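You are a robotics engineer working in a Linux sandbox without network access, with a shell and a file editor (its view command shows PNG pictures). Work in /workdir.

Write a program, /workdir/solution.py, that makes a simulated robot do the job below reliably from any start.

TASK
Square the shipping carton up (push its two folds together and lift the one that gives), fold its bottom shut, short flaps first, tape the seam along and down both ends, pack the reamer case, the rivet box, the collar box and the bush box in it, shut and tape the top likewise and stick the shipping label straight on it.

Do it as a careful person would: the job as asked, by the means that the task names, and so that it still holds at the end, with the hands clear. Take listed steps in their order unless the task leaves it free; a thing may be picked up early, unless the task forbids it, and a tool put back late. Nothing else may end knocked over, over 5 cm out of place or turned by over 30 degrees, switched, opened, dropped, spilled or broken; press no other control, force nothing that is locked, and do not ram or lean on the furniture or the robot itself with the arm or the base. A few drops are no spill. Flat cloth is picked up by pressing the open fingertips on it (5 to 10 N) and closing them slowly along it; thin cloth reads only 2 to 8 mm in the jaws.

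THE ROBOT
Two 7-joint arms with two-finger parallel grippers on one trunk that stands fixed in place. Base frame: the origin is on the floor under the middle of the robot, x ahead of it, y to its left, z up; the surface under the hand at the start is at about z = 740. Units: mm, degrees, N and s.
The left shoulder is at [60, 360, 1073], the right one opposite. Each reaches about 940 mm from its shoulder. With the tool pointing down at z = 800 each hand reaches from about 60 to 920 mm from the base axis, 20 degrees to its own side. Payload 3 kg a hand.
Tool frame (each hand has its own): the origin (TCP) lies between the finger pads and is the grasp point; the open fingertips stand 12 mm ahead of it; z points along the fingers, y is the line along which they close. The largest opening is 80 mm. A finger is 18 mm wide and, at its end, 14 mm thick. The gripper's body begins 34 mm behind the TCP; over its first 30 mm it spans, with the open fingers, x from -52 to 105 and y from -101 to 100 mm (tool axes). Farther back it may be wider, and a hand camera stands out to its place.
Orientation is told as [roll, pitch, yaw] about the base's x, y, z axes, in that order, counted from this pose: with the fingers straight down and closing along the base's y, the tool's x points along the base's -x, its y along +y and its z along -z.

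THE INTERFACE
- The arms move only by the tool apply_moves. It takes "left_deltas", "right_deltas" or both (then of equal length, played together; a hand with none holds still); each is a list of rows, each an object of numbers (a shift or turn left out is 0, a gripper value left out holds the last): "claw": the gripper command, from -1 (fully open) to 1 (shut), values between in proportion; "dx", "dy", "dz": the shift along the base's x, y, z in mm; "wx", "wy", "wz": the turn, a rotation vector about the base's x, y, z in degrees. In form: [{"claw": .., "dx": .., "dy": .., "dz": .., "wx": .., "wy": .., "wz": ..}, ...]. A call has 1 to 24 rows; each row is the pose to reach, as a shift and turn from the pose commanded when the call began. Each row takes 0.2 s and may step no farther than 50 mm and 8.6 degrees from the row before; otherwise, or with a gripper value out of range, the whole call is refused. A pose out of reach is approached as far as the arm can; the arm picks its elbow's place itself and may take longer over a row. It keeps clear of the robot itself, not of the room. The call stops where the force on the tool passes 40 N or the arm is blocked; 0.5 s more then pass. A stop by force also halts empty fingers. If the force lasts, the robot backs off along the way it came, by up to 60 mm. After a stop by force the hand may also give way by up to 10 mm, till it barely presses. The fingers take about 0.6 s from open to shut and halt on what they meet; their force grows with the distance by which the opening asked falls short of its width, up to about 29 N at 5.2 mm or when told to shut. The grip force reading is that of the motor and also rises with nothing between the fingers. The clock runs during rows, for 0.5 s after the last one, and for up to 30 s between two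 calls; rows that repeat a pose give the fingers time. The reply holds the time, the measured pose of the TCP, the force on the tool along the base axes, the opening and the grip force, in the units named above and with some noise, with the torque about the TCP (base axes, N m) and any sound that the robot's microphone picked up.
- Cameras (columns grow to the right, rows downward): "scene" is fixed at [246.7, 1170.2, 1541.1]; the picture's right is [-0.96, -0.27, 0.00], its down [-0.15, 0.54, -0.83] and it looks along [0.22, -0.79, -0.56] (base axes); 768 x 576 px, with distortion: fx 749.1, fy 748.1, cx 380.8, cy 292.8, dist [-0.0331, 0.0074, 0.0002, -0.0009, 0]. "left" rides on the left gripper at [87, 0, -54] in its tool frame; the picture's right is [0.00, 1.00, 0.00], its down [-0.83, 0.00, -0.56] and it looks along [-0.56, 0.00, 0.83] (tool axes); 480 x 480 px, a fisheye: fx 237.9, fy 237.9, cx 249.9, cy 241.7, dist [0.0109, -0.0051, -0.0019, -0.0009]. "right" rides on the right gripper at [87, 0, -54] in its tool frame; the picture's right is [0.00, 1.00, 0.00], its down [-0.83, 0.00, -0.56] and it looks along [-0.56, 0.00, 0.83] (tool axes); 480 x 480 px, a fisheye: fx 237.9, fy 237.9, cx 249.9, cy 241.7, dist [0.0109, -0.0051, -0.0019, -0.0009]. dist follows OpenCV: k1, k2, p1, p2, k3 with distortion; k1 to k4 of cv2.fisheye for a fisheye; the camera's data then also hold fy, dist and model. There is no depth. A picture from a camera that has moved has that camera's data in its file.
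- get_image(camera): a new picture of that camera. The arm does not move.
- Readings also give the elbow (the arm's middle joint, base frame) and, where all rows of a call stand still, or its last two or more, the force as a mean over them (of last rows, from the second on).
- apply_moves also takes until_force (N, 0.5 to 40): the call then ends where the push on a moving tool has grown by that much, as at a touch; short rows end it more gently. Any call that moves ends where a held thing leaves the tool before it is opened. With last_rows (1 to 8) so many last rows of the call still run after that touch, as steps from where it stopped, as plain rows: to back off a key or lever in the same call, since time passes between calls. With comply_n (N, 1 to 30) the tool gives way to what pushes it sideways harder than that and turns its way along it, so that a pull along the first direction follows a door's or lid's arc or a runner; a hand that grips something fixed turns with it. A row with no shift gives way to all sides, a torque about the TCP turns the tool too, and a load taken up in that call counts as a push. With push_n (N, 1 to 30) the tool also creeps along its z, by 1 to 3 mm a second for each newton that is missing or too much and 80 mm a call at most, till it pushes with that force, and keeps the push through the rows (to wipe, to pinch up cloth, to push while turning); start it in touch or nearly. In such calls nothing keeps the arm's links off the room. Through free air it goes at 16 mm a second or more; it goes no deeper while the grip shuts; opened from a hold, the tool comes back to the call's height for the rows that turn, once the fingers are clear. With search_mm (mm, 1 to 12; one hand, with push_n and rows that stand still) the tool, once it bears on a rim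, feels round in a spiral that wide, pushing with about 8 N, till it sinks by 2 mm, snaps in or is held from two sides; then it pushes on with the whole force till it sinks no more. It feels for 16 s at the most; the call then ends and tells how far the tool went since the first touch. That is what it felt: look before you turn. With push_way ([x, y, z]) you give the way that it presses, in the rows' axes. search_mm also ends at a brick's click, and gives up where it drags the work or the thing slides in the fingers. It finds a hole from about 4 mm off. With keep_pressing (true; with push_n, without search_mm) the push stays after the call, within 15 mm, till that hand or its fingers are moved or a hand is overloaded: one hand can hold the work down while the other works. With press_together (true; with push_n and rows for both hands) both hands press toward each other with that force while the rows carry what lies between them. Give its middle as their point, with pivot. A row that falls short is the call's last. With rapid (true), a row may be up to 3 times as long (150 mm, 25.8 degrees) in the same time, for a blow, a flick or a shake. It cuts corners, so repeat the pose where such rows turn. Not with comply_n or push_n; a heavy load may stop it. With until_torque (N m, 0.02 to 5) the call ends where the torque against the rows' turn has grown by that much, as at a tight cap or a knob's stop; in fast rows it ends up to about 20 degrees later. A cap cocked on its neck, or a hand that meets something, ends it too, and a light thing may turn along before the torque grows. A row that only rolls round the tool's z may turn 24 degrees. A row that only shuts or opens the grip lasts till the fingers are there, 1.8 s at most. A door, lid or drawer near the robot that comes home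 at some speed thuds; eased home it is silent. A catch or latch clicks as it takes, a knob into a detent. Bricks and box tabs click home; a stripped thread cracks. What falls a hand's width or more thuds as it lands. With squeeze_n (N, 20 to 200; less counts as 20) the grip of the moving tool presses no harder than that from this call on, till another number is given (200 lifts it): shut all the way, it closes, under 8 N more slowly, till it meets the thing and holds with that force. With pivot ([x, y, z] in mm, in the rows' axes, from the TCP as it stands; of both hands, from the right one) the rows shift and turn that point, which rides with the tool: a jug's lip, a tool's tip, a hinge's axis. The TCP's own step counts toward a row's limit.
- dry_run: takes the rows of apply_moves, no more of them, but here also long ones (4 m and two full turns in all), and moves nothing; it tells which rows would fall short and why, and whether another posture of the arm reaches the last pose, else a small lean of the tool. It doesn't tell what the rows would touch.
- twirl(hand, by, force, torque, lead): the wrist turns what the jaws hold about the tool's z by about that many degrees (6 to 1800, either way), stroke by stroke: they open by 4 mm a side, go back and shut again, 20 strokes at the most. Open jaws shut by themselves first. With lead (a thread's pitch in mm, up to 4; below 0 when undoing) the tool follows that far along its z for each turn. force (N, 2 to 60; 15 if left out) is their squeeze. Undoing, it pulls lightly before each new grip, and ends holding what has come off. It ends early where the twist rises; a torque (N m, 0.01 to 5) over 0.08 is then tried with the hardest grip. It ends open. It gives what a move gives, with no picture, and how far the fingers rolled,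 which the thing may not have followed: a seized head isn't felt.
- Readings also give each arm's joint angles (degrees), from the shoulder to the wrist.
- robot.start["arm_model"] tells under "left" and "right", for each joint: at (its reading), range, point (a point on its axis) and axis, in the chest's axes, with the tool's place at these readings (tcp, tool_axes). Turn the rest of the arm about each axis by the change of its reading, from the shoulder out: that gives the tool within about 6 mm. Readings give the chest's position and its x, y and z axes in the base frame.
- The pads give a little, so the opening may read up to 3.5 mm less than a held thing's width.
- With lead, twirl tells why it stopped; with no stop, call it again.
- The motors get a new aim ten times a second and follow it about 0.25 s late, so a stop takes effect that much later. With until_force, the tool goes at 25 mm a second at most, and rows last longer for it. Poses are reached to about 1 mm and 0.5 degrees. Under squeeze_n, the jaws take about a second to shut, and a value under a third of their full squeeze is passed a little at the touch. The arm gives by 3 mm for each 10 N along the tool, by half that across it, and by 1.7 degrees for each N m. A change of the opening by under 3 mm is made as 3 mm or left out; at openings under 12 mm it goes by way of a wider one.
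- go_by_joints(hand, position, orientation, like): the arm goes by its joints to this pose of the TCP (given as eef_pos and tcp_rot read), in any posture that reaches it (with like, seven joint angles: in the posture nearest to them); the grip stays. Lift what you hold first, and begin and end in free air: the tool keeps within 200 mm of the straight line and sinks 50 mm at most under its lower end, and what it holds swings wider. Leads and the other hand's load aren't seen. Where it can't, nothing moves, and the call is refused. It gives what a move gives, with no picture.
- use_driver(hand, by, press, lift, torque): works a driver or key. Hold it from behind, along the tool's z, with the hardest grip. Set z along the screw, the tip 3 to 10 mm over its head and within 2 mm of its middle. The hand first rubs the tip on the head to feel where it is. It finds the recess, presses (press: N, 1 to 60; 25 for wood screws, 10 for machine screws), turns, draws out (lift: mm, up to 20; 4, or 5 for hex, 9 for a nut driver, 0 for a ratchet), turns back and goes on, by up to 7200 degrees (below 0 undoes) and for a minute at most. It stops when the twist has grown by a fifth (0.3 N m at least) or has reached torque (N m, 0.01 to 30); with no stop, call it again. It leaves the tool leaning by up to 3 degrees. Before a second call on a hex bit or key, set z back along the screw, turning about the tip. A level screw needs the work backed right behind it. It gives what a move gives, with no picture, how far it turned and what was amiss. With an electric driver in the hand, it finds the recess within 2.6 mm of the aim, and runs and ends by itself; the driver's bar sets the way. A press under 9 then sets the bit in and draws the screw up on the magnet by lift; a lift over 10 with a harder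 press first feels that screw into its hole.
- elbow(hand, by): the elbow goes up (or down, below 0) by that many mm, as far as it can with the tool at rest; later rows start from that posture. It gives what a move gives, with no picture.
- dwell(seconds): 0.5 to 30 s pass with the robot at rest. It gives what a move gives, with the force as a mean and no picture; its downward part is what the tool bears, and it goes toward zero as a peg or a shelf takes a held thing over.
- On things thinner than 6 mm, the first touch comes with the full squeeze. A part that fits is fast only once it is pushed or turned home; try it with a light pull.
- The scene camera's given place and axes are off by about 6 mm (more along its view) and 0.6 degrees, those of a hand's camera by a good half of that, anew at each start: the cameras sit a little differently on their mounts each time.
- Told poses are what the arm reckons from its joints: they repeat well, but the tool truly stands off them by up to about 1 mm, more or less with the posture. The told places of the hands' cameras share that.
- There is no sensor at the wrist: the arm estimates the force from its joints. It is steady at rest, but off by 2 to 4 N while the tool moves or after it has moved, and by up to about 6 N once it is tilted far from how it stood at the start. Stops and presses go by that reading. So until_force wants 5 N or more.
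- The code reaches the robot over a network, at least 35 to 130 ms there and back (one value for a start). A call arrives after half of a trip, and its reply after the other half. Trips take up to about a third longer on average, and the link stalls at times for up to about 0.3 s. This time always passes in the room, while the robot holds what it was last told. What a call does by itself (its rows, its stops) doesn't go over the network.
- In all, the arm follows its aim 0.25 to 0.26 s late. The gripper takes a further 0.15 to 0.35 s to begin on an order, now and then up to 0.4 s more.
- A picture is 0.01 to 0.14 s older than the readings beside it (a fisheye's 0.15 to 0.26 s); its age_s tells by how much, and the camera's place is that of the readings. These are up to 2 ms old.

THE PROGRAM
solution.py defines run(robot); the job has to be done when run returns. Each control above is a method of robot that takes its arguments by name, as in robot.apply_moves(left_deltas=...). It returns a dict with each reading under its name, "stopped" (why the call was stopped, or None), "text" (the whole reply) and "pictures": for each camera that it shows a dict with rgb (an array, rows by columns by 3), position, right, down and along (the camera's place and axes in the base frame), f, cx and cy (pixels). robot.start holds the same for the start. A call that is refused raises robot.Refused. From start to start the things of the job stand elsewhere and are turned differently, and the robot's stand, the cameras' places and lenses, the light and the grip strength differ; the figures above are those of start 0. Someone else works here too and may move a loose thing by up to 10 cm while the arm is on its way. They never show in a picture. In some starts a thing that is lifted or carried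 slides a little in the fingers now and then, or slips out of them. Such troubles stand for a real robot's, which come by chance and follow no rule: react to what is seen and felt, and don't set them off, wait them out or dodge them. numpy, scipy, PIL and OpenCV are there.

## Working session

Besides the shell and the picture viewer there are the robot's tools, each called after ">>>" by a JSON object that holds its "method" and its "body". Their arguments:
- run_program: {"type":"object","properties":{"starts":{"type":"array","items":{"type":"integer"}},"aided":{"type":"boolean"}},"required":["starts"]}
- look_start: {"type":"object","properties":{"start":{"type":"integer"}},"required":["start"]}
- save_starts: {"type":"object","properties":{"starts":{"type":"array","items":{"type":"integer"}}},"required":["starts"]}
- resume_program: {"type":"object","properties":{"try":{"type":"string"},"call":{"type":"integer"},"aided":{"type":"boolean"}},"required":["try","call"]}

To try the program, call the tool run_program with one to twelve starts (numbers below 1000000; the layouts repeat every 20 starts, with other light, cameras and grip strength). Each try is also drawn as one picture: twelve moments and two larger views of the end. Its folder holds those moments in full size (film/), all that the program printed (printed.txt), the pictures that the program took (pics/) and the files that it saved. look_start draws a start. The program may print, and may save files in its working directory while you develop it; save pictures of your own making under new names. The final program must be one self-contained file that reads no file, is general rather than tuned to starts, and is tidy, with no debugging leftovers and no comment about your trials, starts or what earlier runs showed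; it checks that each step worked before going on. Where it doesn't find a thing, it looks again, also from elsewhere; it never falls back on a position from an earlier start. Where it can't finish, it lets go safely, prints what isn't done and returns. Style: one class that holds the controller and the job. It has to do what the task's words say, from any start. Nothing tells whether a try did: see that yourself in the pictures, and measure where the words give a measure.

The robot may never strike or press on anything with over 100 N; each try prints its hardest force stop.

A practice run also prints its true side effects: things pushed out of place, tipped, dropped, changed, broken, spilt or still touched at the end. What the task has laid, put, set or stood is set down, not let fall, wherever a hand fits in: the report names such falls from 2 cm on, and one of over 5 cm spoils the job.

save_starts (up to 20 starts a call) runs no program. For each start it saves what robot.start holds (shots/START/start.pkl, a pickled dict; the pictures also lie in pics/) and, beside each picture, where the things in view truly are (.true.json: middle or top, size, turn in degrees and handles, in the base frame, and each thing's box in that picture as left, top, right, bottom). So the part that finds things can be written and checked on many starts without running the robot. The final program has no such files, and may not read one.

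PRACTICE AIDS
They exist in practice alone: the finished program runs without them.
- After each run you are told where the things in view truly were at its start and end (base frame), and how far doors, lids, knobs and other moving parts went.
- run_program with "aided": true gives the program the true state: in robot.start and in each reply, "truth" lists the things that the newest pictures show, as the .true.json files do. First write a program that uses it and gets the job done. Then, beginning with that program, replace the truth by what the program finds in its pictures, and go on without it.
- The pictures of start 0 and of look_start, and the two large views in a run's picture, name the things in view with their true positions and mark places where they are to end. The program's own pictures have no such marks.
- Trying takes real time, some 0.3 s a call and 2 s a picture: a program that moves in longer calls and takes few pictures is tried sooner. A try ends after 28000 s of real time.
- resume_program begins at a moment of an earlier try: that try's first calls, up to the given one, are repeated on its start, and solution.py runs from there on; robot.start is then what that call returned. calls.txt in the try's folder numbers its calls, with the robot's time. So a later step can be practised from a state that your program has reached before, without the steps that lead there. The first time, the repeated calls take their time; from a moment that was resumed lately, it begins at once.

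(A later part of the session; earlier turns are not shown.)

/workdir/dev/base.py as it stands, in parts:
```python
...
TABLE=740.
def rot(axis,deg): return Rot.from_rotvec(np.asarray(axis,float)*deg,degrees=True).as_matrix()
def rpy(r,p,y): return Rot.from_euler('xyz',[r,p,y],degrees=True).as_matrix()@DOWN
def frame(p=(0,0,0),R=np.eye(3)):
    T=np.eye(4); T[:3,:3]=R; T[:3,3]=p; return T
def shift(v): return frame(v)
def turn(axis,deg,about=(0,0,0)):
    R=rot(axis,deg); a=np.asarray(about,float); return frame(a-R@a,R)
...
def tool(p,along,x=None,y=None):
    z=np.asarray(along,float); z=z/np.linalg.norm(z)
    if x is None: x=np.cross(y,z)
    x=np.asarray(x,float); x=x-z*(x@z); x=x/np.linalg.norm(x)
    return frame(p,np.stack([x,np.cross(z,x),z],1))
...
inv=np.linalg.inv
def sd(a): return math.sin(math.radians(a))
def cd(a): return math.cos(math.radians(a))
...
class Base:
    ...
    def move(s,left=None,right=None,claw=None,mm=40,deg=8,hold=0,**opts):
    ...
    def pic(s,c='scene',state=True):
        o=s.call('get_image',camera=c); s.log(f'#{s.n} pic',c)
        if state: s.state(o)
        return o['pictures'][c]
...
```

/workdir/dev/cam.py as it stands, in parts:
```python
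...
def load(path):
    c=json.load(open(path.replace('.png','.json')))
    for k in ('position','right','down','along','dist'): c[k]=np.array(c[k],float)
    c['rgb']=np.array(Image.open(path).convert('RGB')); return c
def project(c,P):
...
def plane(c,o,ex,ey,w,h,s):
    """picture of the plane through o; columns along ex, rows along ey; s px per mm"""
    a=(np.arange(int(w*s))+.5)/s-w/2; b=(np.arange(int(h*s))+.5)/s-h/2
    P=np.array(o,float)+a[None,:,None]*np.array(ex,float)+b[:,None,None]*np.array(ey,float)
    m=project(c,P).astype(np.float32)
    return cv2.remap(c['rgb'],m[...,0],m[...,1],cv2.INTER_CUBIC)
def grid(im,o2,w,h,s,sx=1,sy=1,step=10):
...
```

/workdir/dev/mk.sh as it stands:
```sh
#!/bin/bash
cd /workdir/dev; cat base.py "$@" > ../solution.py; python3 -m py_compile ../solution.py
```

```bash
cd /workdir; cat > dev/e2.py <<'EOF'
CAM=np.array([87,0,-54.]); 
def campose(eye,target,right):
    a=np.array(target,float)-eye; a/=np.linalg.norm(a); y=np.array(right,float); y-=a*(y@a); y/=np.linalg.norm(y)
    d=np.cross(a,y)
    R=np.stack([-.564*a-.826*d,y,.826*a-.564*d],1)
    R=Rot.from_matrix(R).as_matrix()
    return frame(eye-R@CAM,R)
def run(robot):
    s=Base(robot)
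    s.move(left=frame([450,120,950],rpy(0,0,0)),right=campose(np.array([450,-160,990.]),[450,120,990],[-1,0,0]))
    s.pic('right')
    s.move(left=frame([450,120,950],rpy(0,0,90))); s.pic('right')
    s.move(left=frame([450,120,950],rpy(0,0,-90)),claw=1,hold=3); s.pic('right')
    s.move(left=frame([450,0,965],rpy(0,0,-90)),claw=0,hold=3); s.pic('right')
    s.move(left=frame([450,20,965],rpy(0,0,0)),claw=1,hold=3); s.pic('right')
EOF
dev/mk.sh e2.py
```

```text
(no output)
```

>>> {"method": "run_program", "body": {"starts": [16]}}

```text
start 16: the program ran to its end; ended at 18 s after 11 calls; force stops 1, the hardest at 48 N; side effects: none; picture: runs/007_start16/film.png
truly, at the start (base frame, mm): shipping carton middle [502.0, -30.0, 742.0], turned -90.0 degrees; reamer case middle [722.0, -3.0, 752.0], turned -104.0 degrees; shipping carton inside top [457.0, -30.0, 818.0], turned -90.0 degrees; rivet box middle [564.0, 312.0, 758.0], turned -18.0 degrees; collar box middle [654.0, 226.0, 758.0], turned -5.0 degrees; bush box middle [416.0, 327.0, 757.0], turned -97.0 degrees; shipping label middle [727.0, -385.0, 815.0], turned -90.0 degrees; shipping carton back top flap middle [591.0, -180.0, 751.0], turned to 0.0 degrees (shut 90.0, open 0.0); label feeder middle [753.0, -385.0, 777.0], turned -90.0 degrees; shipping carton back wall middle [502.0, -180.0, 751.0], turned to 178.0 degrees (shut 90.0, open 0.0); red tray middle [647.0, 600.0, 757.0], turned -90.0 degrees; red tape gun middle [511.0, -475.0, 769.0], turned 0.0 degrees; green tray middle [442.0, 603.0, 757.0], turned -90.0 degrees; shipping carton back bottom flap middle [413.0, -180.0, 751.0], turned to 0.0 degrees (shut 90.0, open 0.0); shipping carton front top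 flap middle [591.0, -30.0, 742.0], turned to 0.0 degrees (shut 90.0, open 0.0); leaflet middle [881.0, -35.0, 873.0], turned -90.0 degrees
truly, at the end (base frame, mm): shipping carton middle [502.0, -30.0, 742.0], turned -90.0 degrees; reamer case middle [722.0, -3.0, 752.0], turned -104.0 degrees; shipping carton inside top [457.0, -30.0, 818.0], turned -90.0 degrees; rivet box middle [564.0, 312.0, 758.0], turned -18.0 degrees; collar box middle [654.0, 226.0, 758.0], turned -5.0 degrees; bush box middle [416.0, 327.0, 757.0], turned -97.0 degrees; shipping label middle [727.0, -385.0, 815.0], turned -90.0 degrees; shipping carton left bottom flap middle [417.0, 0.0, 748.0], turned to 0.0 degrees (shut 90.0, open 0.0); shipping carton left wall middle [502.0, 0.0, 748.0], turned to 2.0 degrees (shut 90.0, open 0.0); shipping carton front bottom flap middle [413.0, -30.0, 742.0], turned to 0.0 degrees (shut 90.0, open 0.0); shipping carton left top flap middle [587.0, 0.0, 748.0], turned to 0.0 degrees (shut 90.0, open 0.0); shipping carton front top flap middle [591.0, -30.0, 742.0], turned to 0.0 degrees (shut 90.0, open 0.0); shipping carton back bottom flap middle [413.0, -180.0, 751.0], turned to 0.0 degrees (shut 90.0, open 0.0); shipping carton back wall middle [502.0, -180.0, 751.0], turned to 178.0 degrees (shut 90.0, open 0.0); shipping carton back top flap middle [591.0, -180.0, 751.0], turned to 0.0 degrees (shut 90.0, open 0.0)
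truly, parts that move: shipping carton back top flap turns from 90 (shut) to 0 (open) degrees: 0 at the start, 0 to 0 on the way, 0 at the end; shipping carton back wall turns from 90 (shut) to 0 (open) degrees: 178 at the start, 178 to 178 on the way, 178 at the end; shipping carton back bottom flap turns from 90 (shut) to 0 (open) degrees: 0 at the start, 0 to 0 on the way, 0 at the end; shipping carton front top flap turns from 90 (shut) to 0 (open) degrees: 0 at the start, 0 to 0 on the way, 0 at the end; shipping carton left bottom flap turns from 90 (shut) to 0 (open) degrees: 0 at the start, 0 to 0 on the way, 0 at the end; shipping carton left wall turns from 90 (shut) to 0 (open) degrees: 2 at the start, 2 to 2 on the way, 2 at the end; shipping carton front bottom flap turns from 90 (shut) to 0 (open) degrees: 0 at the start, 0 to 0 on the way, 0 at the end; shipping carton left top flap turns from 90 (shut) to 0 (open) degrees: 0 at the start, 0 to 0 on the way, 0 at the end
```

```bash
cd /workdir; D=$(ls -d runs/* | tail -1); cat $D/log.txt | grep -v pic; ls $D/pics
```

```text
#1 t=3.3 (1.5s) L [449.4, 119.6, 949.9] [0.0, -0.1, 0.0] F[1.2, -1.6, -0.7] M[0.2, 0.04, -0.1] o80.0 R [449.9, -66.0, 1032.2] [-0.1, -55.8, 89.9] F[0.4, 0.7, -1.0] M[0.28, -0.04, -0.07] o80.0 
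     
#3 t=6.5 (1.5s) L [449.7, 119.9, 949.6] [0.0, 0.1, 90.1] F[0.3, -0.5, 0.0] M[0.05, -0.13, -0.12] o80.0 
     
#5 t=12.0 (2.4s) L [449.9, 119.6, 949.6] [-0.2, 0.0, -90.1] F[0.8, 0.0, 0.6] M[-0.01, -0.05, -0.13] o0.0 
#6 t=13.0 (0.9s) L [449.9, 119.6, 949.6] [-0.2, 0.0, -90.0] F[0.8, 0.0, 0.5] M[0.0, -0.04, -0.13] o0.0 
     
#8 t=15.1 (1.0s) L [450.4, -0.1, 964.5] [-0.2, 0.0, -90.0] F[1.1, 0.2, 0.5] M[-0.1, 0.09, -0.1] o40.0 
     
#10 t=17.8 (1.3s) L [439.5, 14.1, 963.6] [0.1, -4.1, -30.2] F[-0.4, 1.8, -0.6] M[-0.1, -0.02, -0.2] o0.0 stopped in row 10 (right hand): the force on the tool passed its limit at 48 N (the readings are from after the stop) (hand on the other arm); the commanded pose is now the measured one stops so far: 1, the hardest at 48 N
     
000_left.json
000_left.png
000_right.json
000_right.png
000_scene.json
000_scene.png
002_right.json
002_right.png
005_right.json
005_right.png
009_right.json
009_right.png
011_right.json
011_right.png
014_right.json
014_right.png
```

```bash
cd /workdir; cat > /tmp/t.py <<'EOF'
import sys; sys.path.insert(0,'/workdir/dev')
from cam import *
P='/workdir/runs/007_start16/pics/'
ims=[]
for n,o in [('002',[449.4,119.6,949.9]),('005',[449.7,119.9,949.6]),('009',[449.9,119.6,949.6]),('011',[450.4,0,964.5])]:
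    c=load(P+n+'_right.png'); w,h=280,280
    a=plane(c,np.array(o)+[0,0,100],[-1,0,0],[0,0,-1],w,h,3)
    ims.append(grid(a,(0,100),w,h,3,1,-1,20))
Image.fromarray(np.vstack([np.hstack(ims[:2]),np.hstack(ims[2:])])).save('/tmp/a.png')
EOF
python3 /tmp/t.py
```

```text
(no output)
```

View /tmp/a.png

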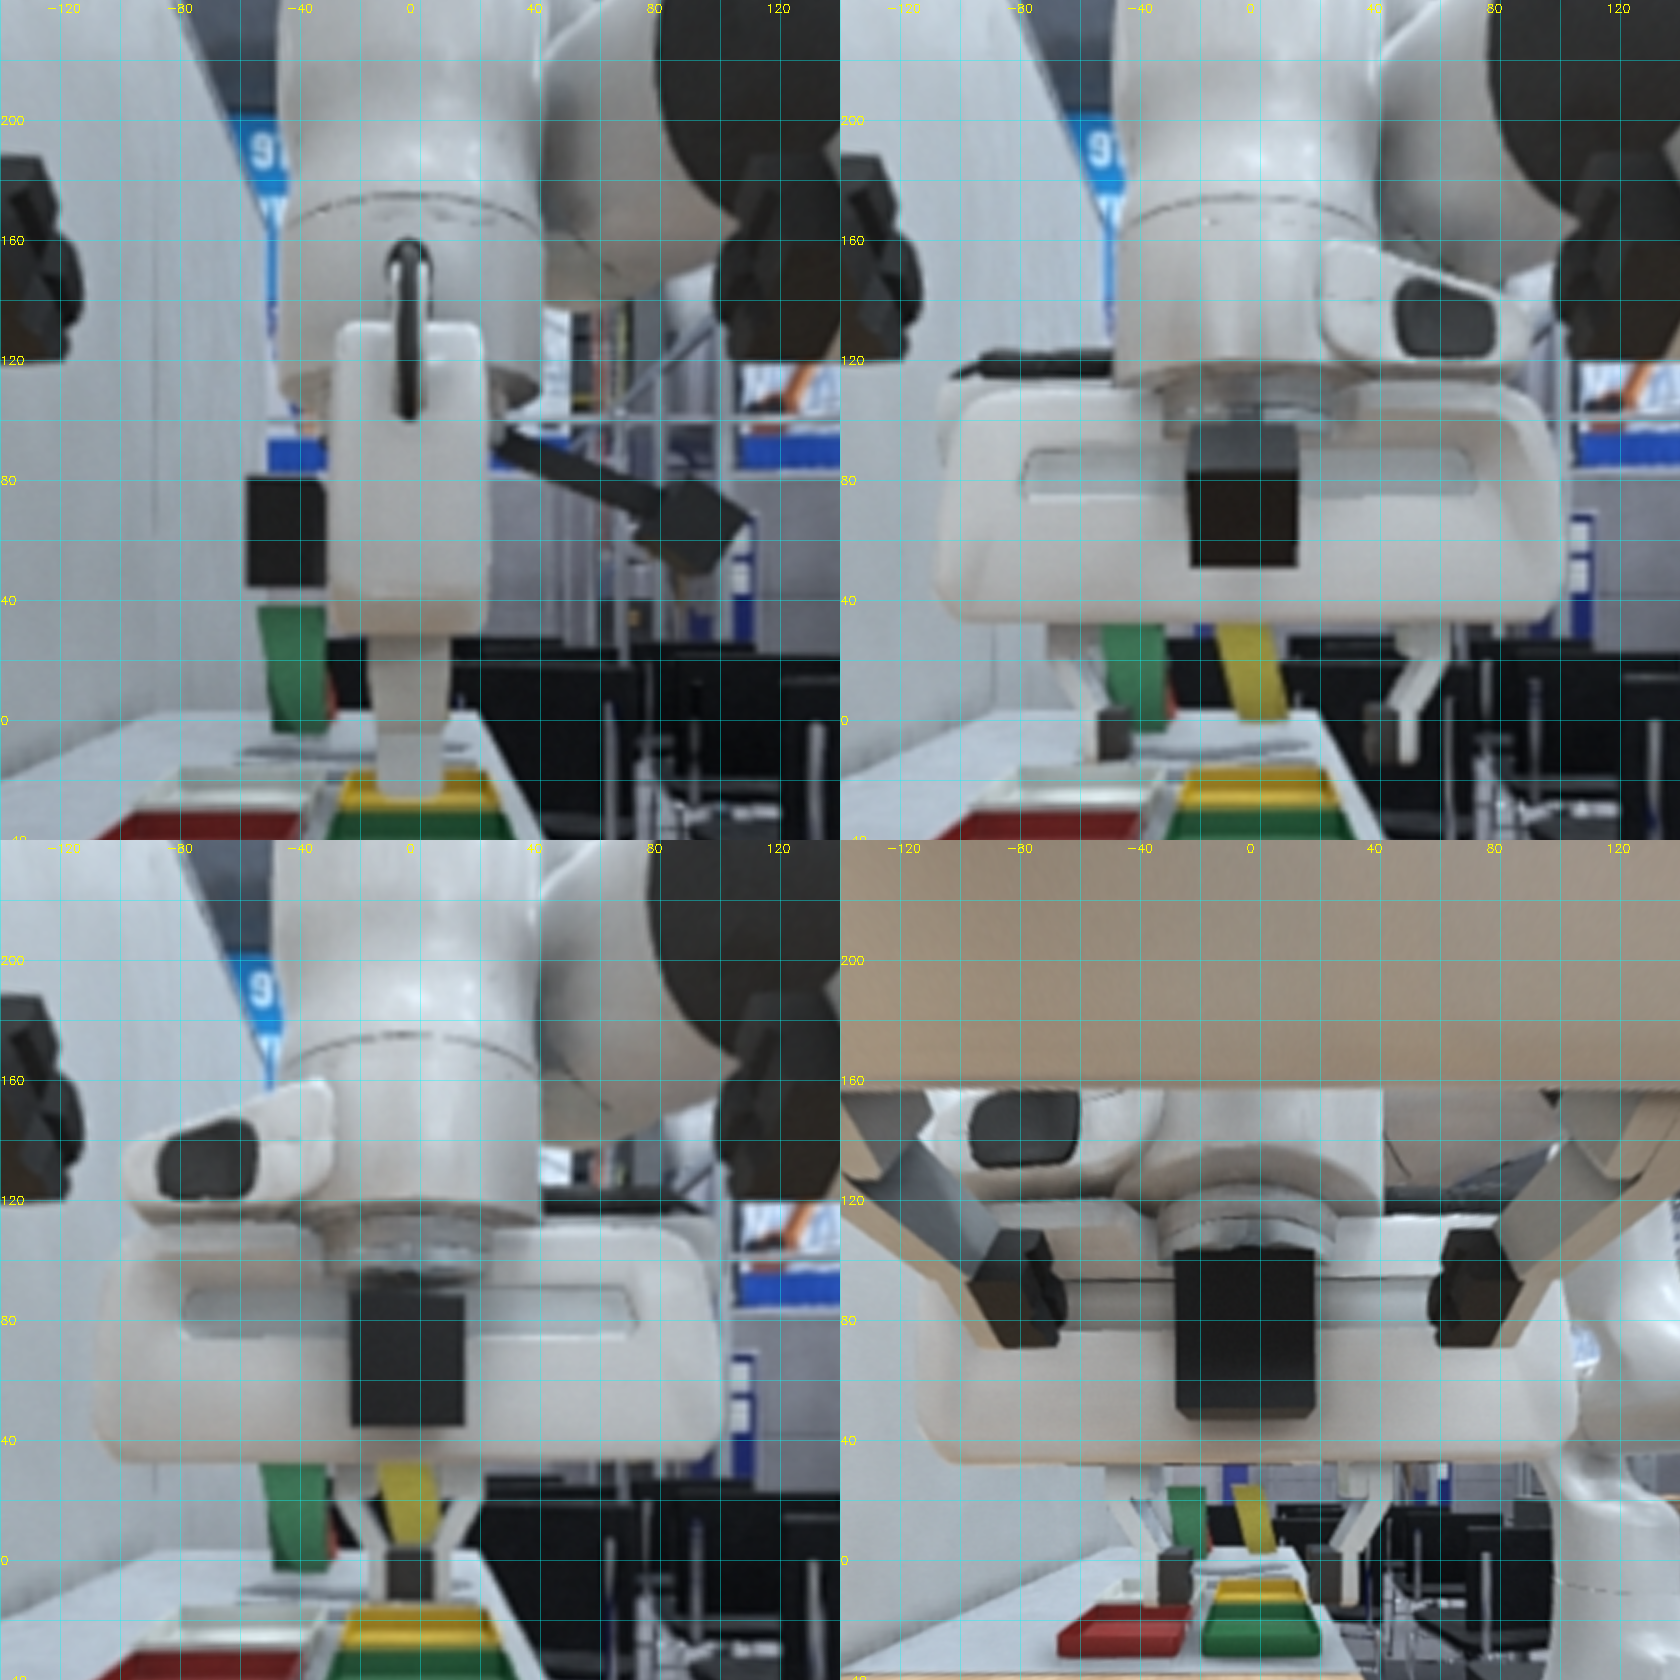

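```bash
cd /workdir; cat > dev/e1.py <<'EOF'
def run(robot):
    s=Base(robot); c=s.T['shipping carton']
    F=frame([*c['centre'][:2],TABLE],rot(Z,c['yaw']))
    L=lambda x,z: F@tool([x,0,z],-Z,x=-X)
    R=lambda x,z: F@tool([x,0,z],-Z,x=X)
    s.move(left=[L(-125,150),L(-125,30)],right=[R(275,150),R(275,30)],claw=-.5)
    s.move(left=L(-125,14),right=R(275,14),mm=8)
    s.move(left=L(-114,14),right=R(264,14),mm=4)
    def pair(th,lift,d,tl=0,tr=0):
        B=np.array([105,0,3.]); C=B+150*np.array([cd(lift),0,sd(lift)]); A=B+210*np.array([-cd(th-lift),0,sd(th-lift)])
        n=(C-A)/np.linalg.norm(C-A); e=3*sd(th/2)
        return (F@shift(A+(d-e)*n)@turn(Y,-tl)@tool([-9,0,11],-Z,x=-X), F@shift(C-(d-e)*n)@turn(Y,tr)@tool([9,0,6],-Z,x=X))
    def go(ps,**k):
        l,r=zip(*[pair(*p) for p in ps]); s.move(left=l,right=r,**k)
    go([(2,2,11)],mm=2,hold=2)
    go([(5,2,11),(8,2,11),(14,2,6),(22,2,4)],mm=3)
    go([(30,8,4),(40,18,4),(50,28,4),(60,35,4)],mm=8,hold=3); s.pic('right')
    go([(70,42,4,5),(80,50,4,10),(90,55,4,15)],mm=8,hold=3); s.pic('right');s.pic('scene')
    go([(100,60,4,22),(110,64,4,28)],mm=8,hold=3); s.pic('right');s.pic('scene')
    for th in (105,100,90,80,70,60,50):
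        go([(th,th*.58,1,max(0,(th-65)*.6))],mm=8,hold=3); s.pic('right')
    s.pic('scene')
EOF
dev/mk.sh e1.py
```

```text
(no output)
```

>>> {"method": "run_program", "body": {"starts": [16], "aided": true}}

```text
start 16: the program ran to its end; ended at 37 s after 29 calls; force stops 0; side effects: stores carton right is still touched; stores carton left is still touched; picture: runs/008_start16/film.png
truly, at the start (base frame, mm): shipping carton middle [502.0, -30.0, 742.0], turned -90.0 degrees; reamer case middle [722.0, -3.0, 752.0], turned -104.0 degrees; shipping carton inside top [457.0, -30.0, 818.0], turned -90.0 degrees; rivet box middle [564.0, 312.0, 758.0], turned -18.0 degrees; collar box middle [654.0, 226.0, 758.0], turned -5.0 degrees; bush box middle [416.0, 327.0, 757.0], turned -97.0 degrees; shipping label middle [727.0, -385.0, 815.0], turned -90.0 degrees; shipping carton back top flap middle [591.0, -180.0, 751.0], turned to 0.0 degrees (shut 90.0, open 0.0); label feeder middle [753.0, -385.0, 777.0], turned -90.0 degrees; shipping carton back wall middle [502.0, -180.0, 751.0], turned to 178.0 degrees (shut 90.0, open 0.0); red tray middle [647.0, 600.0, 757.0], turned -90.0 degrees; red tape gun middle [511.0, -475.0, 769.0], turned 0.0 degrees; green tray middle [442.0, 603.0, 757.0], turned -90.0 degrees; shipping carton back bottom flap middle [413.0, -180.0, 751.0], turned to 0.0 degrees (shut 90.0, open 0.0); shipping carton front top flap middle [591.0, -30.0, 742.0], turned to 0.0 degrees (shut 90.0, open 0.0); leaflet middle [881.0, -35.0, 873.0], turned -90.0 degrees
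truly, at the end (base frame, mm): shipping carton middle [502.0, -36.0, 779.0], turned -90.0 degrees; reamer case middle [722.0, -3.0, 752.0], turned -104.0 degrees; shipping carton inside top [457.0, -64.0, 851.0], turned -90.0 degrees; rivet box middle [564.0, 312.0, 758.0], turned -18.0 degrees; collar box middle [654.0, 226.0, 758.0], turned -5.0 degrees; bush box middle [416.0, 327.0, 757.0], turned -97.0 degrees; shipping label middle [727.0, -385.0, 815.0], turned -90.0 degrees; shipping carton left wall middle [502.0, -3.0, 857.0], turned to 50.7 degrees (shut 90.0, open 0.0); shipping carton right wall middle [502.0, -201.0, 779.0], turned to 50.7 degrees (shut 90.0, open 0.0); shipping carton back wall middle [502.0, -168.0, 857.0], turned to 129.3 degrees (shut 90.0, open 0.0); shipping carton left bottom flap middle [417.0, -3.0, 857.0], turned to 0.0 degrees (shut 90.0, open 0.0); shipping carton left top flap middle [587.0, -3.0, 857.0], turned to 0.0 degrees (shut 90.0, open 0.0); shipping carton right top flap middle [587.0, -201.0, 779.0], turned to 0.1 degrees (shut 90.0, open 0.0); shipping carton right bottom flap middle [417.0, -201.0, 779.0], turned to -0.0 degrees (shut 90.0, open 0.0); shipping carton back top flap middle [590.0, -168.0, 857.0], turned to 0.0 degrees (shut 90.0, open 0.0); shipping carton back bottom flap middle [413.0, -167.0, 857.0], turned to 0.0 degrees (shut 90.0, open 0.0)
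truly, parts that move: shipping carton back top flap turns from 90 (shut) to 0 (open) degrees: 0 at the start, 0 to 0 on the way, 0 at the end; shipping carton back wall turns from 90 (shut) to 0 (open) degrees: 178 at the start, 67.1 to 178 on the way, 129.3 at the end; shipping carton back bottom flap turns from 90 (shut) to 0 (open) degrees: 0 at the start, 0 to 0 on the way, 0 at the end; shipping carton front top flap turns from 90 (shut) to 0 (open) degrees: 0 at the start, 0 to 0.1 on the way, 0.1 at the end; shipping carton left wall turns from 90 (shut) to 0 (open) degrees: 2 at the start, 2 to 112.9 on the way, 50.7 at the end; shipping carton left bottom flap turns from 90 (shut) to 0 (open) degrees: 0 at the start, 0 to 0 on the way, 0 at the end; shipping carton left top flap turns from 90 (shut) to 0 (open) degrees: 0 at the start, 0 to 0 on the way, 0 at the end; shipping carton front bottom flap turns from 90 (shut) to 0 (open) degrees: 0 at the start, 0 to 0 on the way, 0 at the end
```

```bash
cd /workdir; cat $(ls -d runs/* | tail -1)/log.txt | tail -n +4 | grep -v pic
```

```text
#4 t=8.2 (3.0s) L [502.6, 83.7, 754.3] [-0.3, 1.0, -90.1] F[0.2, 24.1, 5.1] M[0.28, 0.12, -0.5] o60.0 R [501.9, -293.0, 754.1] [0.0, 0.6, 89.7] F[-0.7, -25.4, 0.9] M[-0.21, -0.09, 0.27] o60.0 
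#5 t=13.6 (5.8s) L [502.4, 74.0, 819.2] [-0.4, 0.6, -90.0] F[1.4, 9.5, 1.0] M[0.17, 0.0, -0.33] o60.0 R [502.1, -294.0, 754.4] [0.0, 0.3, 89.7] F[0.1, -10.4, -2.9] M[-0.04, 0.11, 0.11] o60.0 
#6 t=14.6 (1.5s) L [502.4, 72.2, 824.5] [-0.3, 0.5, -90.0] F[1.5, 10.3, 1.9] M[0.11, 0.14, -0.35] o60.0 R [502.1, -294.0, 754.5] [0.0, 0.4, 89.7] F[-0.1, -10.5, -2.9] M[-0.03, 0.13, 0.11] o60.0 
#7 t=18.4 (3.3s) L [502.2, 65.1, 842.3] [-0.2, 0.4, -90.1] F[0.4, 7.3, 1.8] M[0.09, 0.01, -0.17] o60.0 R [502.1, -267.5, 836.1] [0.1, 0.3, 89.8] F[-1.1, -7.7, 1.0] M[-0.01, 0.05, -0.16] o60.0 
     Bb=0.0 Bt=0.0 Bw=119.3 carton [502.0, -39.0, 786.0] yaw -90.0 tilt 25 lbf=0.0 ltf=0.0 lw=60.7 rbf=-0.0 rtf=0.1 rw=60.7
#9 t=21.5 (2.5s) L [502.2, 48.5, 871.9] [-0.1, -14.7, -90.0] F[0.0, 6.0, 2.4] M[-0.22, -0.09, -0.06] o60.2 R [502.0, -229.2, 873.0] [0.0, 0.2, 89.8] F[0.7, -4.0, 1.6] M[0.13, 0.04, -0.08] o60.0 
     Bb=0.0 Bt=0.0 Bw=87.8 carton [502.0, -49.0, 802.0] yaw -90.0 tilt 35 lbf=0.0 ltf=0.0 lw=92.2 rbf=-0.0 rtf=0.1 rw=92.2
     Bb=0.0 Bt=0.0 Bw=87.8 carton [502.0, -49.0, 802.0] yaw -90.0 tilt 35 fbf=0.0 lbf=0.0 ltf=0.0 lw=92.2 rbf=-0.0 rtf=0.1 rw=92.2
#12 t=24.1 (1.9s) L [501.7, 23.0, 899.5] [-0.1, -27.7, -90.1] F[0.5, 2.2, 1.0] M[-0.06, -0.07, -0.15] o60.0 R [501.7, -208.2, 883.7] [0.0, 0.2, 89.8] F[-0.8, -0.7, -1.1] M[0.05, -0.14, -0.19] o60.0 
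     Bb=0.0 Bt=0.0 Bw=67.2 carton [502.0, -63.0, 817.0] yaw -90.0 tilt 46 fbf=0.0 lbf=0.0 ltf=0.0 lw=112.8 rbf=-0.0 rtf=0.1 rw=112.8
     Bb=0.0 Bt=0.0 Bw=67.2 carton [502.0, -63.0, 817.0] yaw -90.0 tilt 46 fbf=0.0 lbf=0.0 ltf=0.0 lw=112.8 rbf=-0.0 rtf=0.1 rw=112.8
#15 t=26.0 (1.7s) L [502.3, 30.3, 895.6] [0.2, -23.9, -90.2] F[0.9, 1.0, 0.6] M[0.02, -0.04, -0.13] o60.2 R [502.1, -218.4, 879.6] [0.0, 0.2, 89.8] F[0.0, -1.1, -1.0] M[0.11, 0.12, 0.04] o60.0 
     Bb=0.0 Bt=0.0 Bw=74.5 carton [503.0, -58.0, 815.0] yaw -90.0 tilt 44 fbf=0.0 lbf=0.0 ltf=0.0 lw=105.5 rbf=-0.0 rtf=0.1 rw=105.5
#17 t=27.5 (1.2s) L [502.2, 34.9, 890.8] [0.1, -21.0, -90.2] F[1.7, 0.7, 0.0] M[0.06, 0.06, -0.17] o60.0 R [501.6, -225.3, 876.1] [0.0, 0.2, 89.8] F[0.2, -0.9, -0.7] M[0.01, 0.3, 0.01] o60.0 
     Bb=0.0 Bt=0.0 Bw=79.6 carton [502.0, -56.0, 811.0] yaw -90.0 tilt 42 fbf=0.0 lbf=0.0 ltf=0.0 lw=100.4 rbf=-0.0 rtf=0.1 rw=100.4
#19 t=29.4 (1.3s) L [501.7, 44.5, 879.9] [0.3, -15.1, -90.1] F[0.8, 1.1, -0.3] M[0.0, -0.03, -0.09] o60.0 R [501.2, -237.1, 867.3] [0.0, 0.2, 89.9] F[-1.0, 0.0, -0.3] M[-0.06, 0.18, 0.24] o60.0 
     Bb=0.0 Bt=0.0 Bw=89.8 carton [502.0, -50.0, 805.0] yaw -90.0 tilt 38 fbf=0.0 lbf=0.0 ltf=0.0 lw=90.2 rbf=-0.0 rtf=0.1 rw=90.2
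#21 t=31.2 (1.4s) L [502.1, 52.2, 869.0] [0.0, -8.8, -90.0] F[1.1, 2.0, 0.6] M[0.01, 0.14, -0.04] o60.0 R [501.9, -248.8, 857.4] [0.0, 0.2, 89.9] F[0.3, -1.3, 0.9] M[0.05, 0.22, 0.2] o60.0 
     Bb=0.0 Bt=0.0 Bw=99.9 carton [502.0, -46.0, 799.0] yaw -90.0 tilt 34 fbf=0.0 lbf=0.0 ltf=0.0 lw=80.1 rbf=-0.0 rtf=0.1 rw=80.1
#23 t=32.9 (1.2s) L [502.0, 58.8, 856.5] [0.0, -2.8, -90.0] F[0.3, 0.3, 0.5] M[0.02, 0.07, -0.07] o60.0 R [501.5, -258.8, 847.0] [0.0, 0.2, 89.9] F[0.3, 0.3, -0.7] M[0.08, 0.3, 0.15] o60.0 
     Bb=0.0 Bt=0.0 Bw=109.4 carton [502.0, -43.0, 793.0] yaw -90.0 tilt 29 fbf=0.0 lbf=0.0 ltf=0.0 lw=70.6 rbf=-0.0 rtf=0.1 rw=70.6
#25 t=34.6 (1.2s) L [502.4, 65.0, 843.6] [0.0, 0.0, -90.1] F[0.3, -0.8, -0.4] M[0.05, 0.01, -0.11] o60.0 R [501.9, -267.6, 834.6] [0.0, 0.2, 89.8] F[0.2, -0.2, -0.1] M[0.13, 0.13, 0.14] o60.0 
     Bb=0.0 Bt=0.0 Bw=119.1 carton [502.0, -39.0, 786.0] yaw -90.0 tilt 25 fbf=0.0 lbf=0.0 ltf=0.0 lw=60.9 rbf=-0.0 rtf=0.1 rw=60.9
#27 t=36.3 (1.3s) L [501.8, 70.6, 829.0] [0.0, 0.0, -90.1] F[0.8, 1.3, -0.5] M[0.05, 0.01, -0.08] o60.0 R [501.9, -275.7, 821.8] [0.0, 0.2, 89.9] F[-0.3, -1.5, 0.3] M[0.04, 0.1, 0.08] o60.0 
     Bb=0.0 Bt=0.0 Bw=129.3 carton [502.0, -36.0, 779.0] yaw -90.0 tilt 21 lbf=0.0 ltf=0.0 lw=50.7 rbf=-0.0 rtf=0.1 rw=50.7
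     Bb=0.0 Bt=0.0 Bw=129.3 carton [502.0, -36.0, 779.0] yaw -90.0 tilt 21 lbf=0.0 ltf=0.0 lw=50.7 rbf=-0.0 rtf=0.1 rw=50.7
```

```bash
cd /workdir; cat > dev/e1.py <<'EOF'
def run(robot):
    s=Base(robot); c=s.T['shipping carton']
    F=frame([*c['centre'][:2],TABLE],rot(Z,c['yaw']))
    L=lambda x,z: F@tool([x,0,z],-Z,x=-X)
    R=lambda x,z: F@tool([x,0,z],-Z,x=X)
    s.move(left=[L(-125,150),L(-125,30)],right=[R(275,150),R(275,30)],claw=-.5)
    s.move(left=L(-125,14),right=R(275,14),mm=8)
    s.move(left=L(-114,14),right=R(264,14),mm=4)
    def pair(th,lift,d,tl=0,tr=0):
        B=np.array([105,0,3.]); C=B+150*np.array([cd(lift),0,sd(lift)]); A=B+210*np.array([-cd(th-lift),0,sd(th-lift)])
        n=(C-A)/np.linalg.norm(C-A); e=3*sd(th/2)
        return (F@shift(A+(d-e)*n)@turn(Y,-tl)@tool([-9,0,11 if th<20 else 0],-Z,x=-X), F@shift(C-(d-e)*n)@turn(Y,tr)@tool([9,0,6],-Z,x=X))
    def go(ps,**k):
        l,r=zip(*[pair(*p) for p in ps]); s.move(left=l,right=r,**k)
    go([(2,2,11)],mm=2,hold=2)
    go([(5,2,11),(8,2,11),(14,2,6),(22,2,3)],mm=3)
    go([(30,2,1),(40,2,1),(50,2,1,0,5),(60,2,1,0,15),(70,2,1,0,25),(78,2,1,0,30)],mm=12,hold=3); s.pic('right')
    s.move(right=F@shift([25,0,30])@inv(F)@s.aim['right']); s.pic('right')
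    for th in (85,90,100,110):
        s.move(left=pair(th,0,0)[0],mm=10,hold=2); s.pic('right')
    for th in (100,90,80,70,60,50):
        s.move(left=pair(th,0,0)[0],mm=10,hold=2); s.pic('right')
    s.pic('scene')
EOF
dev/mk.sh e1.py
```

```text
(no output)
```

>>> {"method": "run_program", "body": {"starts": [16], "aided": true}}

```text
start 16: the program ran to its end; ended at 40 s after 31 calls; force stops 1, the hardest at 44 N; side effects: none; picture: runs/009_start16/film.png
truly, at the start (base frame, mm): shipping carton middle [502.0, -30.0, 742.0], turned -90.0 degrees; reamer case middle [722.0, -3.0, 752.0], turned -104.0 degrees; shipping carton inside top [457.0, -30.0, 818.0], turned -90.0 degrees; rivet box middle [564.0, 312.0, 758.0], turned -18.0 degrees; collar box middle [654.0, 226.0, 758.0], turned -5.0 degrees; bush box middle [416.0, 327.0, 757.0], turned -97.0 degrees; shipping label middle [727.0, -385.0, 815.0], turned -90.0 degrees; shipping carton back top flap middle [591.0, -180.0, 751.0], turned to 0.0 degrees (shut 90.0, open 0.0); label feeder middle [753.0, -385.0, 777.0], turned -90.0 degrees; shipping carton back wall middle [502.0, -180.0, 751.0], turned to 178.0 degrees (shut 90.0, open 0.0); red tray middle [647.0, 600.0, 757.0], turned -90.0 degrees; red tape gun middle [511.0, -475.0, 769.0], turned 0.0 degrees; green tray middle [442.0, 603.0, 757.0], turned -90.0 degrees; shipping carton back bottom flap middle [413.0, -180.0, 751.0], turned to 0.0 degrees (shut 90.0, open 0.0); shipping carton front top flap middle [591.0, -30.0, 742.0], turned to 0.0 degrees (shut 90.0, open 0.0); leaflet middle [881.0, -35.0, 873.0], turned -90.0 degrees
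truly, at the end (base frame, mm): shipping carton middle [504.0, 17.0, 742.0], turned -91.0 degrees; reamer case middle [722.0, -3.0, 752.0], turned -104.0 degrees; shipping carton inside top [459.0, 17.0, 819.0], turned -91.0 degrees; rivet box middle [564.0, 312.0, 758.0], turned -18.0 degrees; collar box middle [654.0, 226.0, 758.0], turned -5.0 degrees; bush box middle [416.0, 327.0, 757.0], turned -97.0 degrees; shipping label middle [727.0, -385.0, 815.0], turned -90.0 degrees; shipping carton back wall middle [503.0, -80.0, 860.0], turned to 130.4 degrees (shut 90.0, open 0.0); shipping carton left wall middle [504.0, 74.0, 802.0], turned to 49.6 degrees (shut 90.0, open 0.0); shipping carton back bottom flap middle [414.0, -80.0, 860.0], turned to 0.0 degrees (shut 90.0, open 0.0); shipping carton back top flap middle [591.0, -81.0, 860.0], turned to 0.0 degrees (shut 90.0, open 0.0); shipping carton left bottom flap middle [419.0, 75.0, 802.0], turned to 0.1 degrees (shut 90.0, open 0.0); shipping carton left top flap middle [589.0, 74.0, 802.0], turned to 0.1 degrees (shut 90.0, open 0.0); red tape gun middle [524.0, -493.0, 769.0], turned -1.0 degrees; shipping carton right wall middle [502.0, -138.0, 800.0], turned to 49.6 degrees (shut 90.0, open 0.0); shipping carton front bottom flap middle [415.0, 17.0, 742.0], turned to -0.0 degrees (shut 90.0, open 0.0)
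truly, parts that move: shipping carton back top flap turns from 90 (shut) to 0 (open) degrees: 0 at the start, 0 to 0 on the way, 0 at the end; shipping carton back wall turns from 90 (shut) to 0 (open) degrees: 178 at the start, 53.9 to 178 on the way, 130.4 at the end; shipping carton back bottom flap turns from 90 (shut) to 0 (open) degrees: 0 at the start, 0 to 0 on the way, 0 at the end; shipping carton front top flap turns from 90 (shut) to 0 (open) degrees: 0 at the start, 0 to 0.1 on the way, 0.1 at the end; shipping carton left wall turns from 90 (shut) to 0 (open) degrees: 2 at the start, 2 to 126.1 on the way, 49.6 at the end; shipping carton left bottom flap turns from 90 (shut) to 0 (open) degrees: 0 at the start, 0 to 0.1 on the way, 0.1 at the end; shipping carton left top flap turns from 90 (shut) to 0 (open) degrees: 0 at the start, 0 to 0.1 on the way, 0.1 at the end; shipping carton front bottom flap turns from 90 (shut) to 0 (open) degrees: 0 at the start, 0 to 0 on the way, -0 at the end
```

```bash
cd /workdir; cat $(ls -d runs/* | tail -1)/log.txt | tail -n +6 | grep -v pic
```

```text
#6 t=18.6 (5.7s) L [503.3, -73.6, 957.4] [0.0, -0.5, -89.6] F[-0.3, 7.3, 18.6] M[-0.22, 0.31, 0.05] o60.0 R [503.2, -301.4, 755.1] [0.0, -29.4, 89.9] F[-1.9, -8.6, 16.4] M[-0.24, 0.48, -0.03] o59.5 
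#7 t=19.4 (1.2s) L [503.3, -73.7, 957.4] [0.0, -0.5, -89.6] F[-0.3, 7.2, 18.6] M[-0.21, 0.3, 0.02] o60.0 R [503.2, -301.4, 755.1] [0.0, -29.4, 89.9] F[-1.8, -8.8, 16.5] M[-0.23, 0.49, -0.02] o59.5 
     Bb=0.0 Bt=0.0 Bw=100.7 carton [503.0, -110.0, 844.0] yaw -90.0 tilt 75 lbf=0.0 ltf=0.0 lw=79.3 rbf=0.0 rtf=0.1 rw=79.3
#9 t=20.3 (0.8s) R [501.8, -321.3, 778.4] [-0.2, -29.8, 90.1] F[-0.5, -0.1, 0.0] M[0.09, 0.24, -0.08] o60.0 
     Bb=0.0 Bt=0.0 Bw=113.5 carton [503.0, -122.0, 839.0] yaw -90.0 tilt 67 lbf=0.0 ltf=0.0 lw=66.5 rbf=0.2 rtf=0.2 rw=66.5
#11 t=22.2 (1.8s) L [503.0, -104.7, 959.2] [0.0, -0.2, -90.0] F[-1.4, 5.9, 10.4] M[-0.13, -0.02, -0.14] o60.0 
     Bb=0.0 Bt=0.0 Bw=104.4 carton [503.0, -138.0, 845.0] yaw -90.0 tilt 76 lbf=0.0 ltf=0.0 lw=75.6 rbf=0.2 rtf=0.2 rw=75.6
#13 t=23.8 (1.6s) L [503.5, -124.1, 963.3] [0.1, -0.4, -90.0] F[1.1, 5.5, 17.3] M[-0.15, 0.19, -0.1] o60.0 
     Bb=0.0 Bt=0.0 Bw=98.5 carton [504.0, -146.0, 847.0] yaw -90.0 tilt 81 lbf=0.0 ltf=0.0 lw=81.5 rbf=0.2 rtf=0.2 rw=81.5
#15 t=25.7 (1.7s) L [503.0, -163.0, 961.9] [0.1, -0.6, -89.9] F[1.1, 1.0, 18.0] M[-0.05, 0.23, -0.06] o60.0 
     Bb=0.0 Bt=0.0 Bw=78.0 carton [503.0, -149.0, 847.0] yaw 90.0 tilt 101 fbf=0.0 ftf=0.1 lbf=0.0 ltf=0.0 lw=102.0 rw=102.0
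#17 t=27.6 (1.4s) L [501.8, -195.9, 942.1] [-0.1, 0.1, -89.8] F[1.5, 3.1, 1.4] M[0.1, 0.08, -0.03] o60.0 
     Bb=0.0 Bt=0.0 Bw=53.9 carton [502.0, -142.0, 843.0] yaw 90.0 tilt 125 fbf=0.0 ftf=0.1 lbf=0.0 ltf=0.0 lw=126.1 rw=126.1
#19 t=29.7 (1.7s) L [502.0, -162.1, 955.3] [0.0, -0.4, -90.0] F[-0.4, -2.0, 5.3] M[0.05, -0.11, -0.13] o60.2 
     Bb=0.0 Bt=0.0 Bw=68.6 carton [502.0, -128.0, 842.0] yaw 90.0 tilt 111 fbf=0.0 ftf=0.1 lbf=0.0 ltf=0.0 lw=111.4 rw=111.4
#21 t=31.6 (1.6s) L [502.0, -127.9, 965.1] [0.1, -0.9, -90.0] F[0.3, -3.8, 18.3] M[-0.14, 0.3, 0.02] o60.0 
     Bb=0.0 Bt=0.0 Bw=78.4 carton [502.0, -111.0, 847.0] yaw 90.0 tilt 102 fbf=0.0 ftf=0.1 lbf=0.0 ltf=0.0 lw=101.7 rw=101.7
#23 t=33.5 (1.5s) L [502.1, -92.3, 969.0] [0.1, -1.3, -90.1] F[-3.2, -0.7, 31.7] M[-0.21, 0.25, -0.13] o60.0 
     Bb=0.0 Bt=0.0 Bw=88.1 carton [502.0, -94.0, 848.0] yaw 91.0 tilt 92 fbf=0.0 ftf=0.1 lbf=0.0 ltf=0.0 lw=92.0 rw=91.9
#25 t=34.8 (1.0s) L [503.3, -76.4, 967.5] [-0.1, -1.6, -90.1] F[1.9, 0.5, -0.1] M[-0.18, 0.16, -0.24] o60.0 stopped in row 3 (left hand): the force on the tool passed its limit at 44 N (the readings are from after the stop); the commanded pose is now the measured one stops so far: 1, the hardest at 44 N
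     Bb=0.0 Bt=0.0 Bw=113.4 carton [503.0, -49.0, 839.0] yaw -90.0 tilt 67 fbf=0.0 ftf=0.1 lbf=0.0 ltf=0.0 lw=66.6 rw=66.6
#27 t=37.5 (1.5s) L [501.6, -20.0, 926.8] [0.0, -0.1, -90.1] F[1.1, -0.7, 0.1] M[-0.01, -0.07, 0.0] o60.0  stops so far: 1, the hardest at 44 N
     Bb=0.0 Bt=0.0 Bw=127.5 carton [503.0, -28.0, 826.0] yaw -90.0 tilt 53 fbf=0.0 ftf=0.1 lbf=0.0 ltf=0.0 lw=52.5 rw=52.5
#29 t=39.5 (1.2s) L [502.3, 9.1, 905.3] [0.0, -0.1, -90.1] F[0.6, -0.5, 0.1] M[0.01, -0.09, 0.0] o60.0  stops so far: 1, the hardest at 44 N
     Bb=0.0 Bt=0.0 Bw=130.4 carton [504.0, 17.0, 742.0] yaw -91.0 tilt 0 fbf=-0.0 gun [524.0, -493.0, 769.0] -1.0 0 lbf=0.1 ltf=0.1 lw=49.6 rw=49.6
     Bb=0.0 Bt=0.0 Bw=130.4 carton [504.0, 17.0, 742.0] yaw -91.0 tilt 0 fbf=-0.0 gun [524.0, -493.0, 769.0] -1.0 0 lbf=0.1 ltf=0.1 lw=49.6 rw=49.6
```

```bash
cd /workdir; cat > /tmp/t.py <<'EOF'
import sys; sys.path.insert(0,'/workdir/dev')
from cam import *
ims=[]
for s in range(20):
    w,h,k=1500,850,.33
    a=(np.arange(int(w*k))+.5)/k-w/2; b=(np.arange(int(h*k))+.5)/k-h/2
    P=np.array([575,-50,745.])+a[None,:,None]*np.array([0,-1.,0])+b[:,None,None]*np.array([-1.,0,0])
    best=np.full(P.shape[:2],1e9); out=np.zeros(P.shape,np.uint8)
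    for n in ('left','right'):
        c=load(f'/workdir/shots/{s}/pics/000_{n}.png'); m=project(c,P).astype(np.float32)
        d=np.linalg.norm(P-c['position'],axis=2)
        d[(np.hypot(m[...,0]-240,m[...,1]-240)>265)|(m[...,1]>380)|(m[...,0]<0)|(m[...,0]>479)|(m[...,1]<0)]=1e9
        im=cv2.remap(c['rgb'],m[...,0],m[...,1],cv2.INTER_LINEAR)
        out[d<best]=im[d<best]; best=np.minimum(best,d)
    for x in range(200,1000,200):
        r=int((1000-x)*k); out[r,::3]=(0,255,255); cv2.putText(out,str(x),(0,r),0,.35,(255,255,0))
    for y in range(-600,700,200):
        q=int((700-y)*k); out[::3,q]=(0,255,255); cv2.putText(out,str(y),(q,10),0,.35,(255,255,0))
    cv2.putText(out,str(s),(20,270),0,.8,(255,0,0),2)
    ims.append(out)
Image.fromarray(np.vstack([np.hstack(ims[i*4:i*4+4]) for i in range(5)])).save('/tmp/a.png')
EOF
python3 /tmp/t.py
```

```text
(no output)
```

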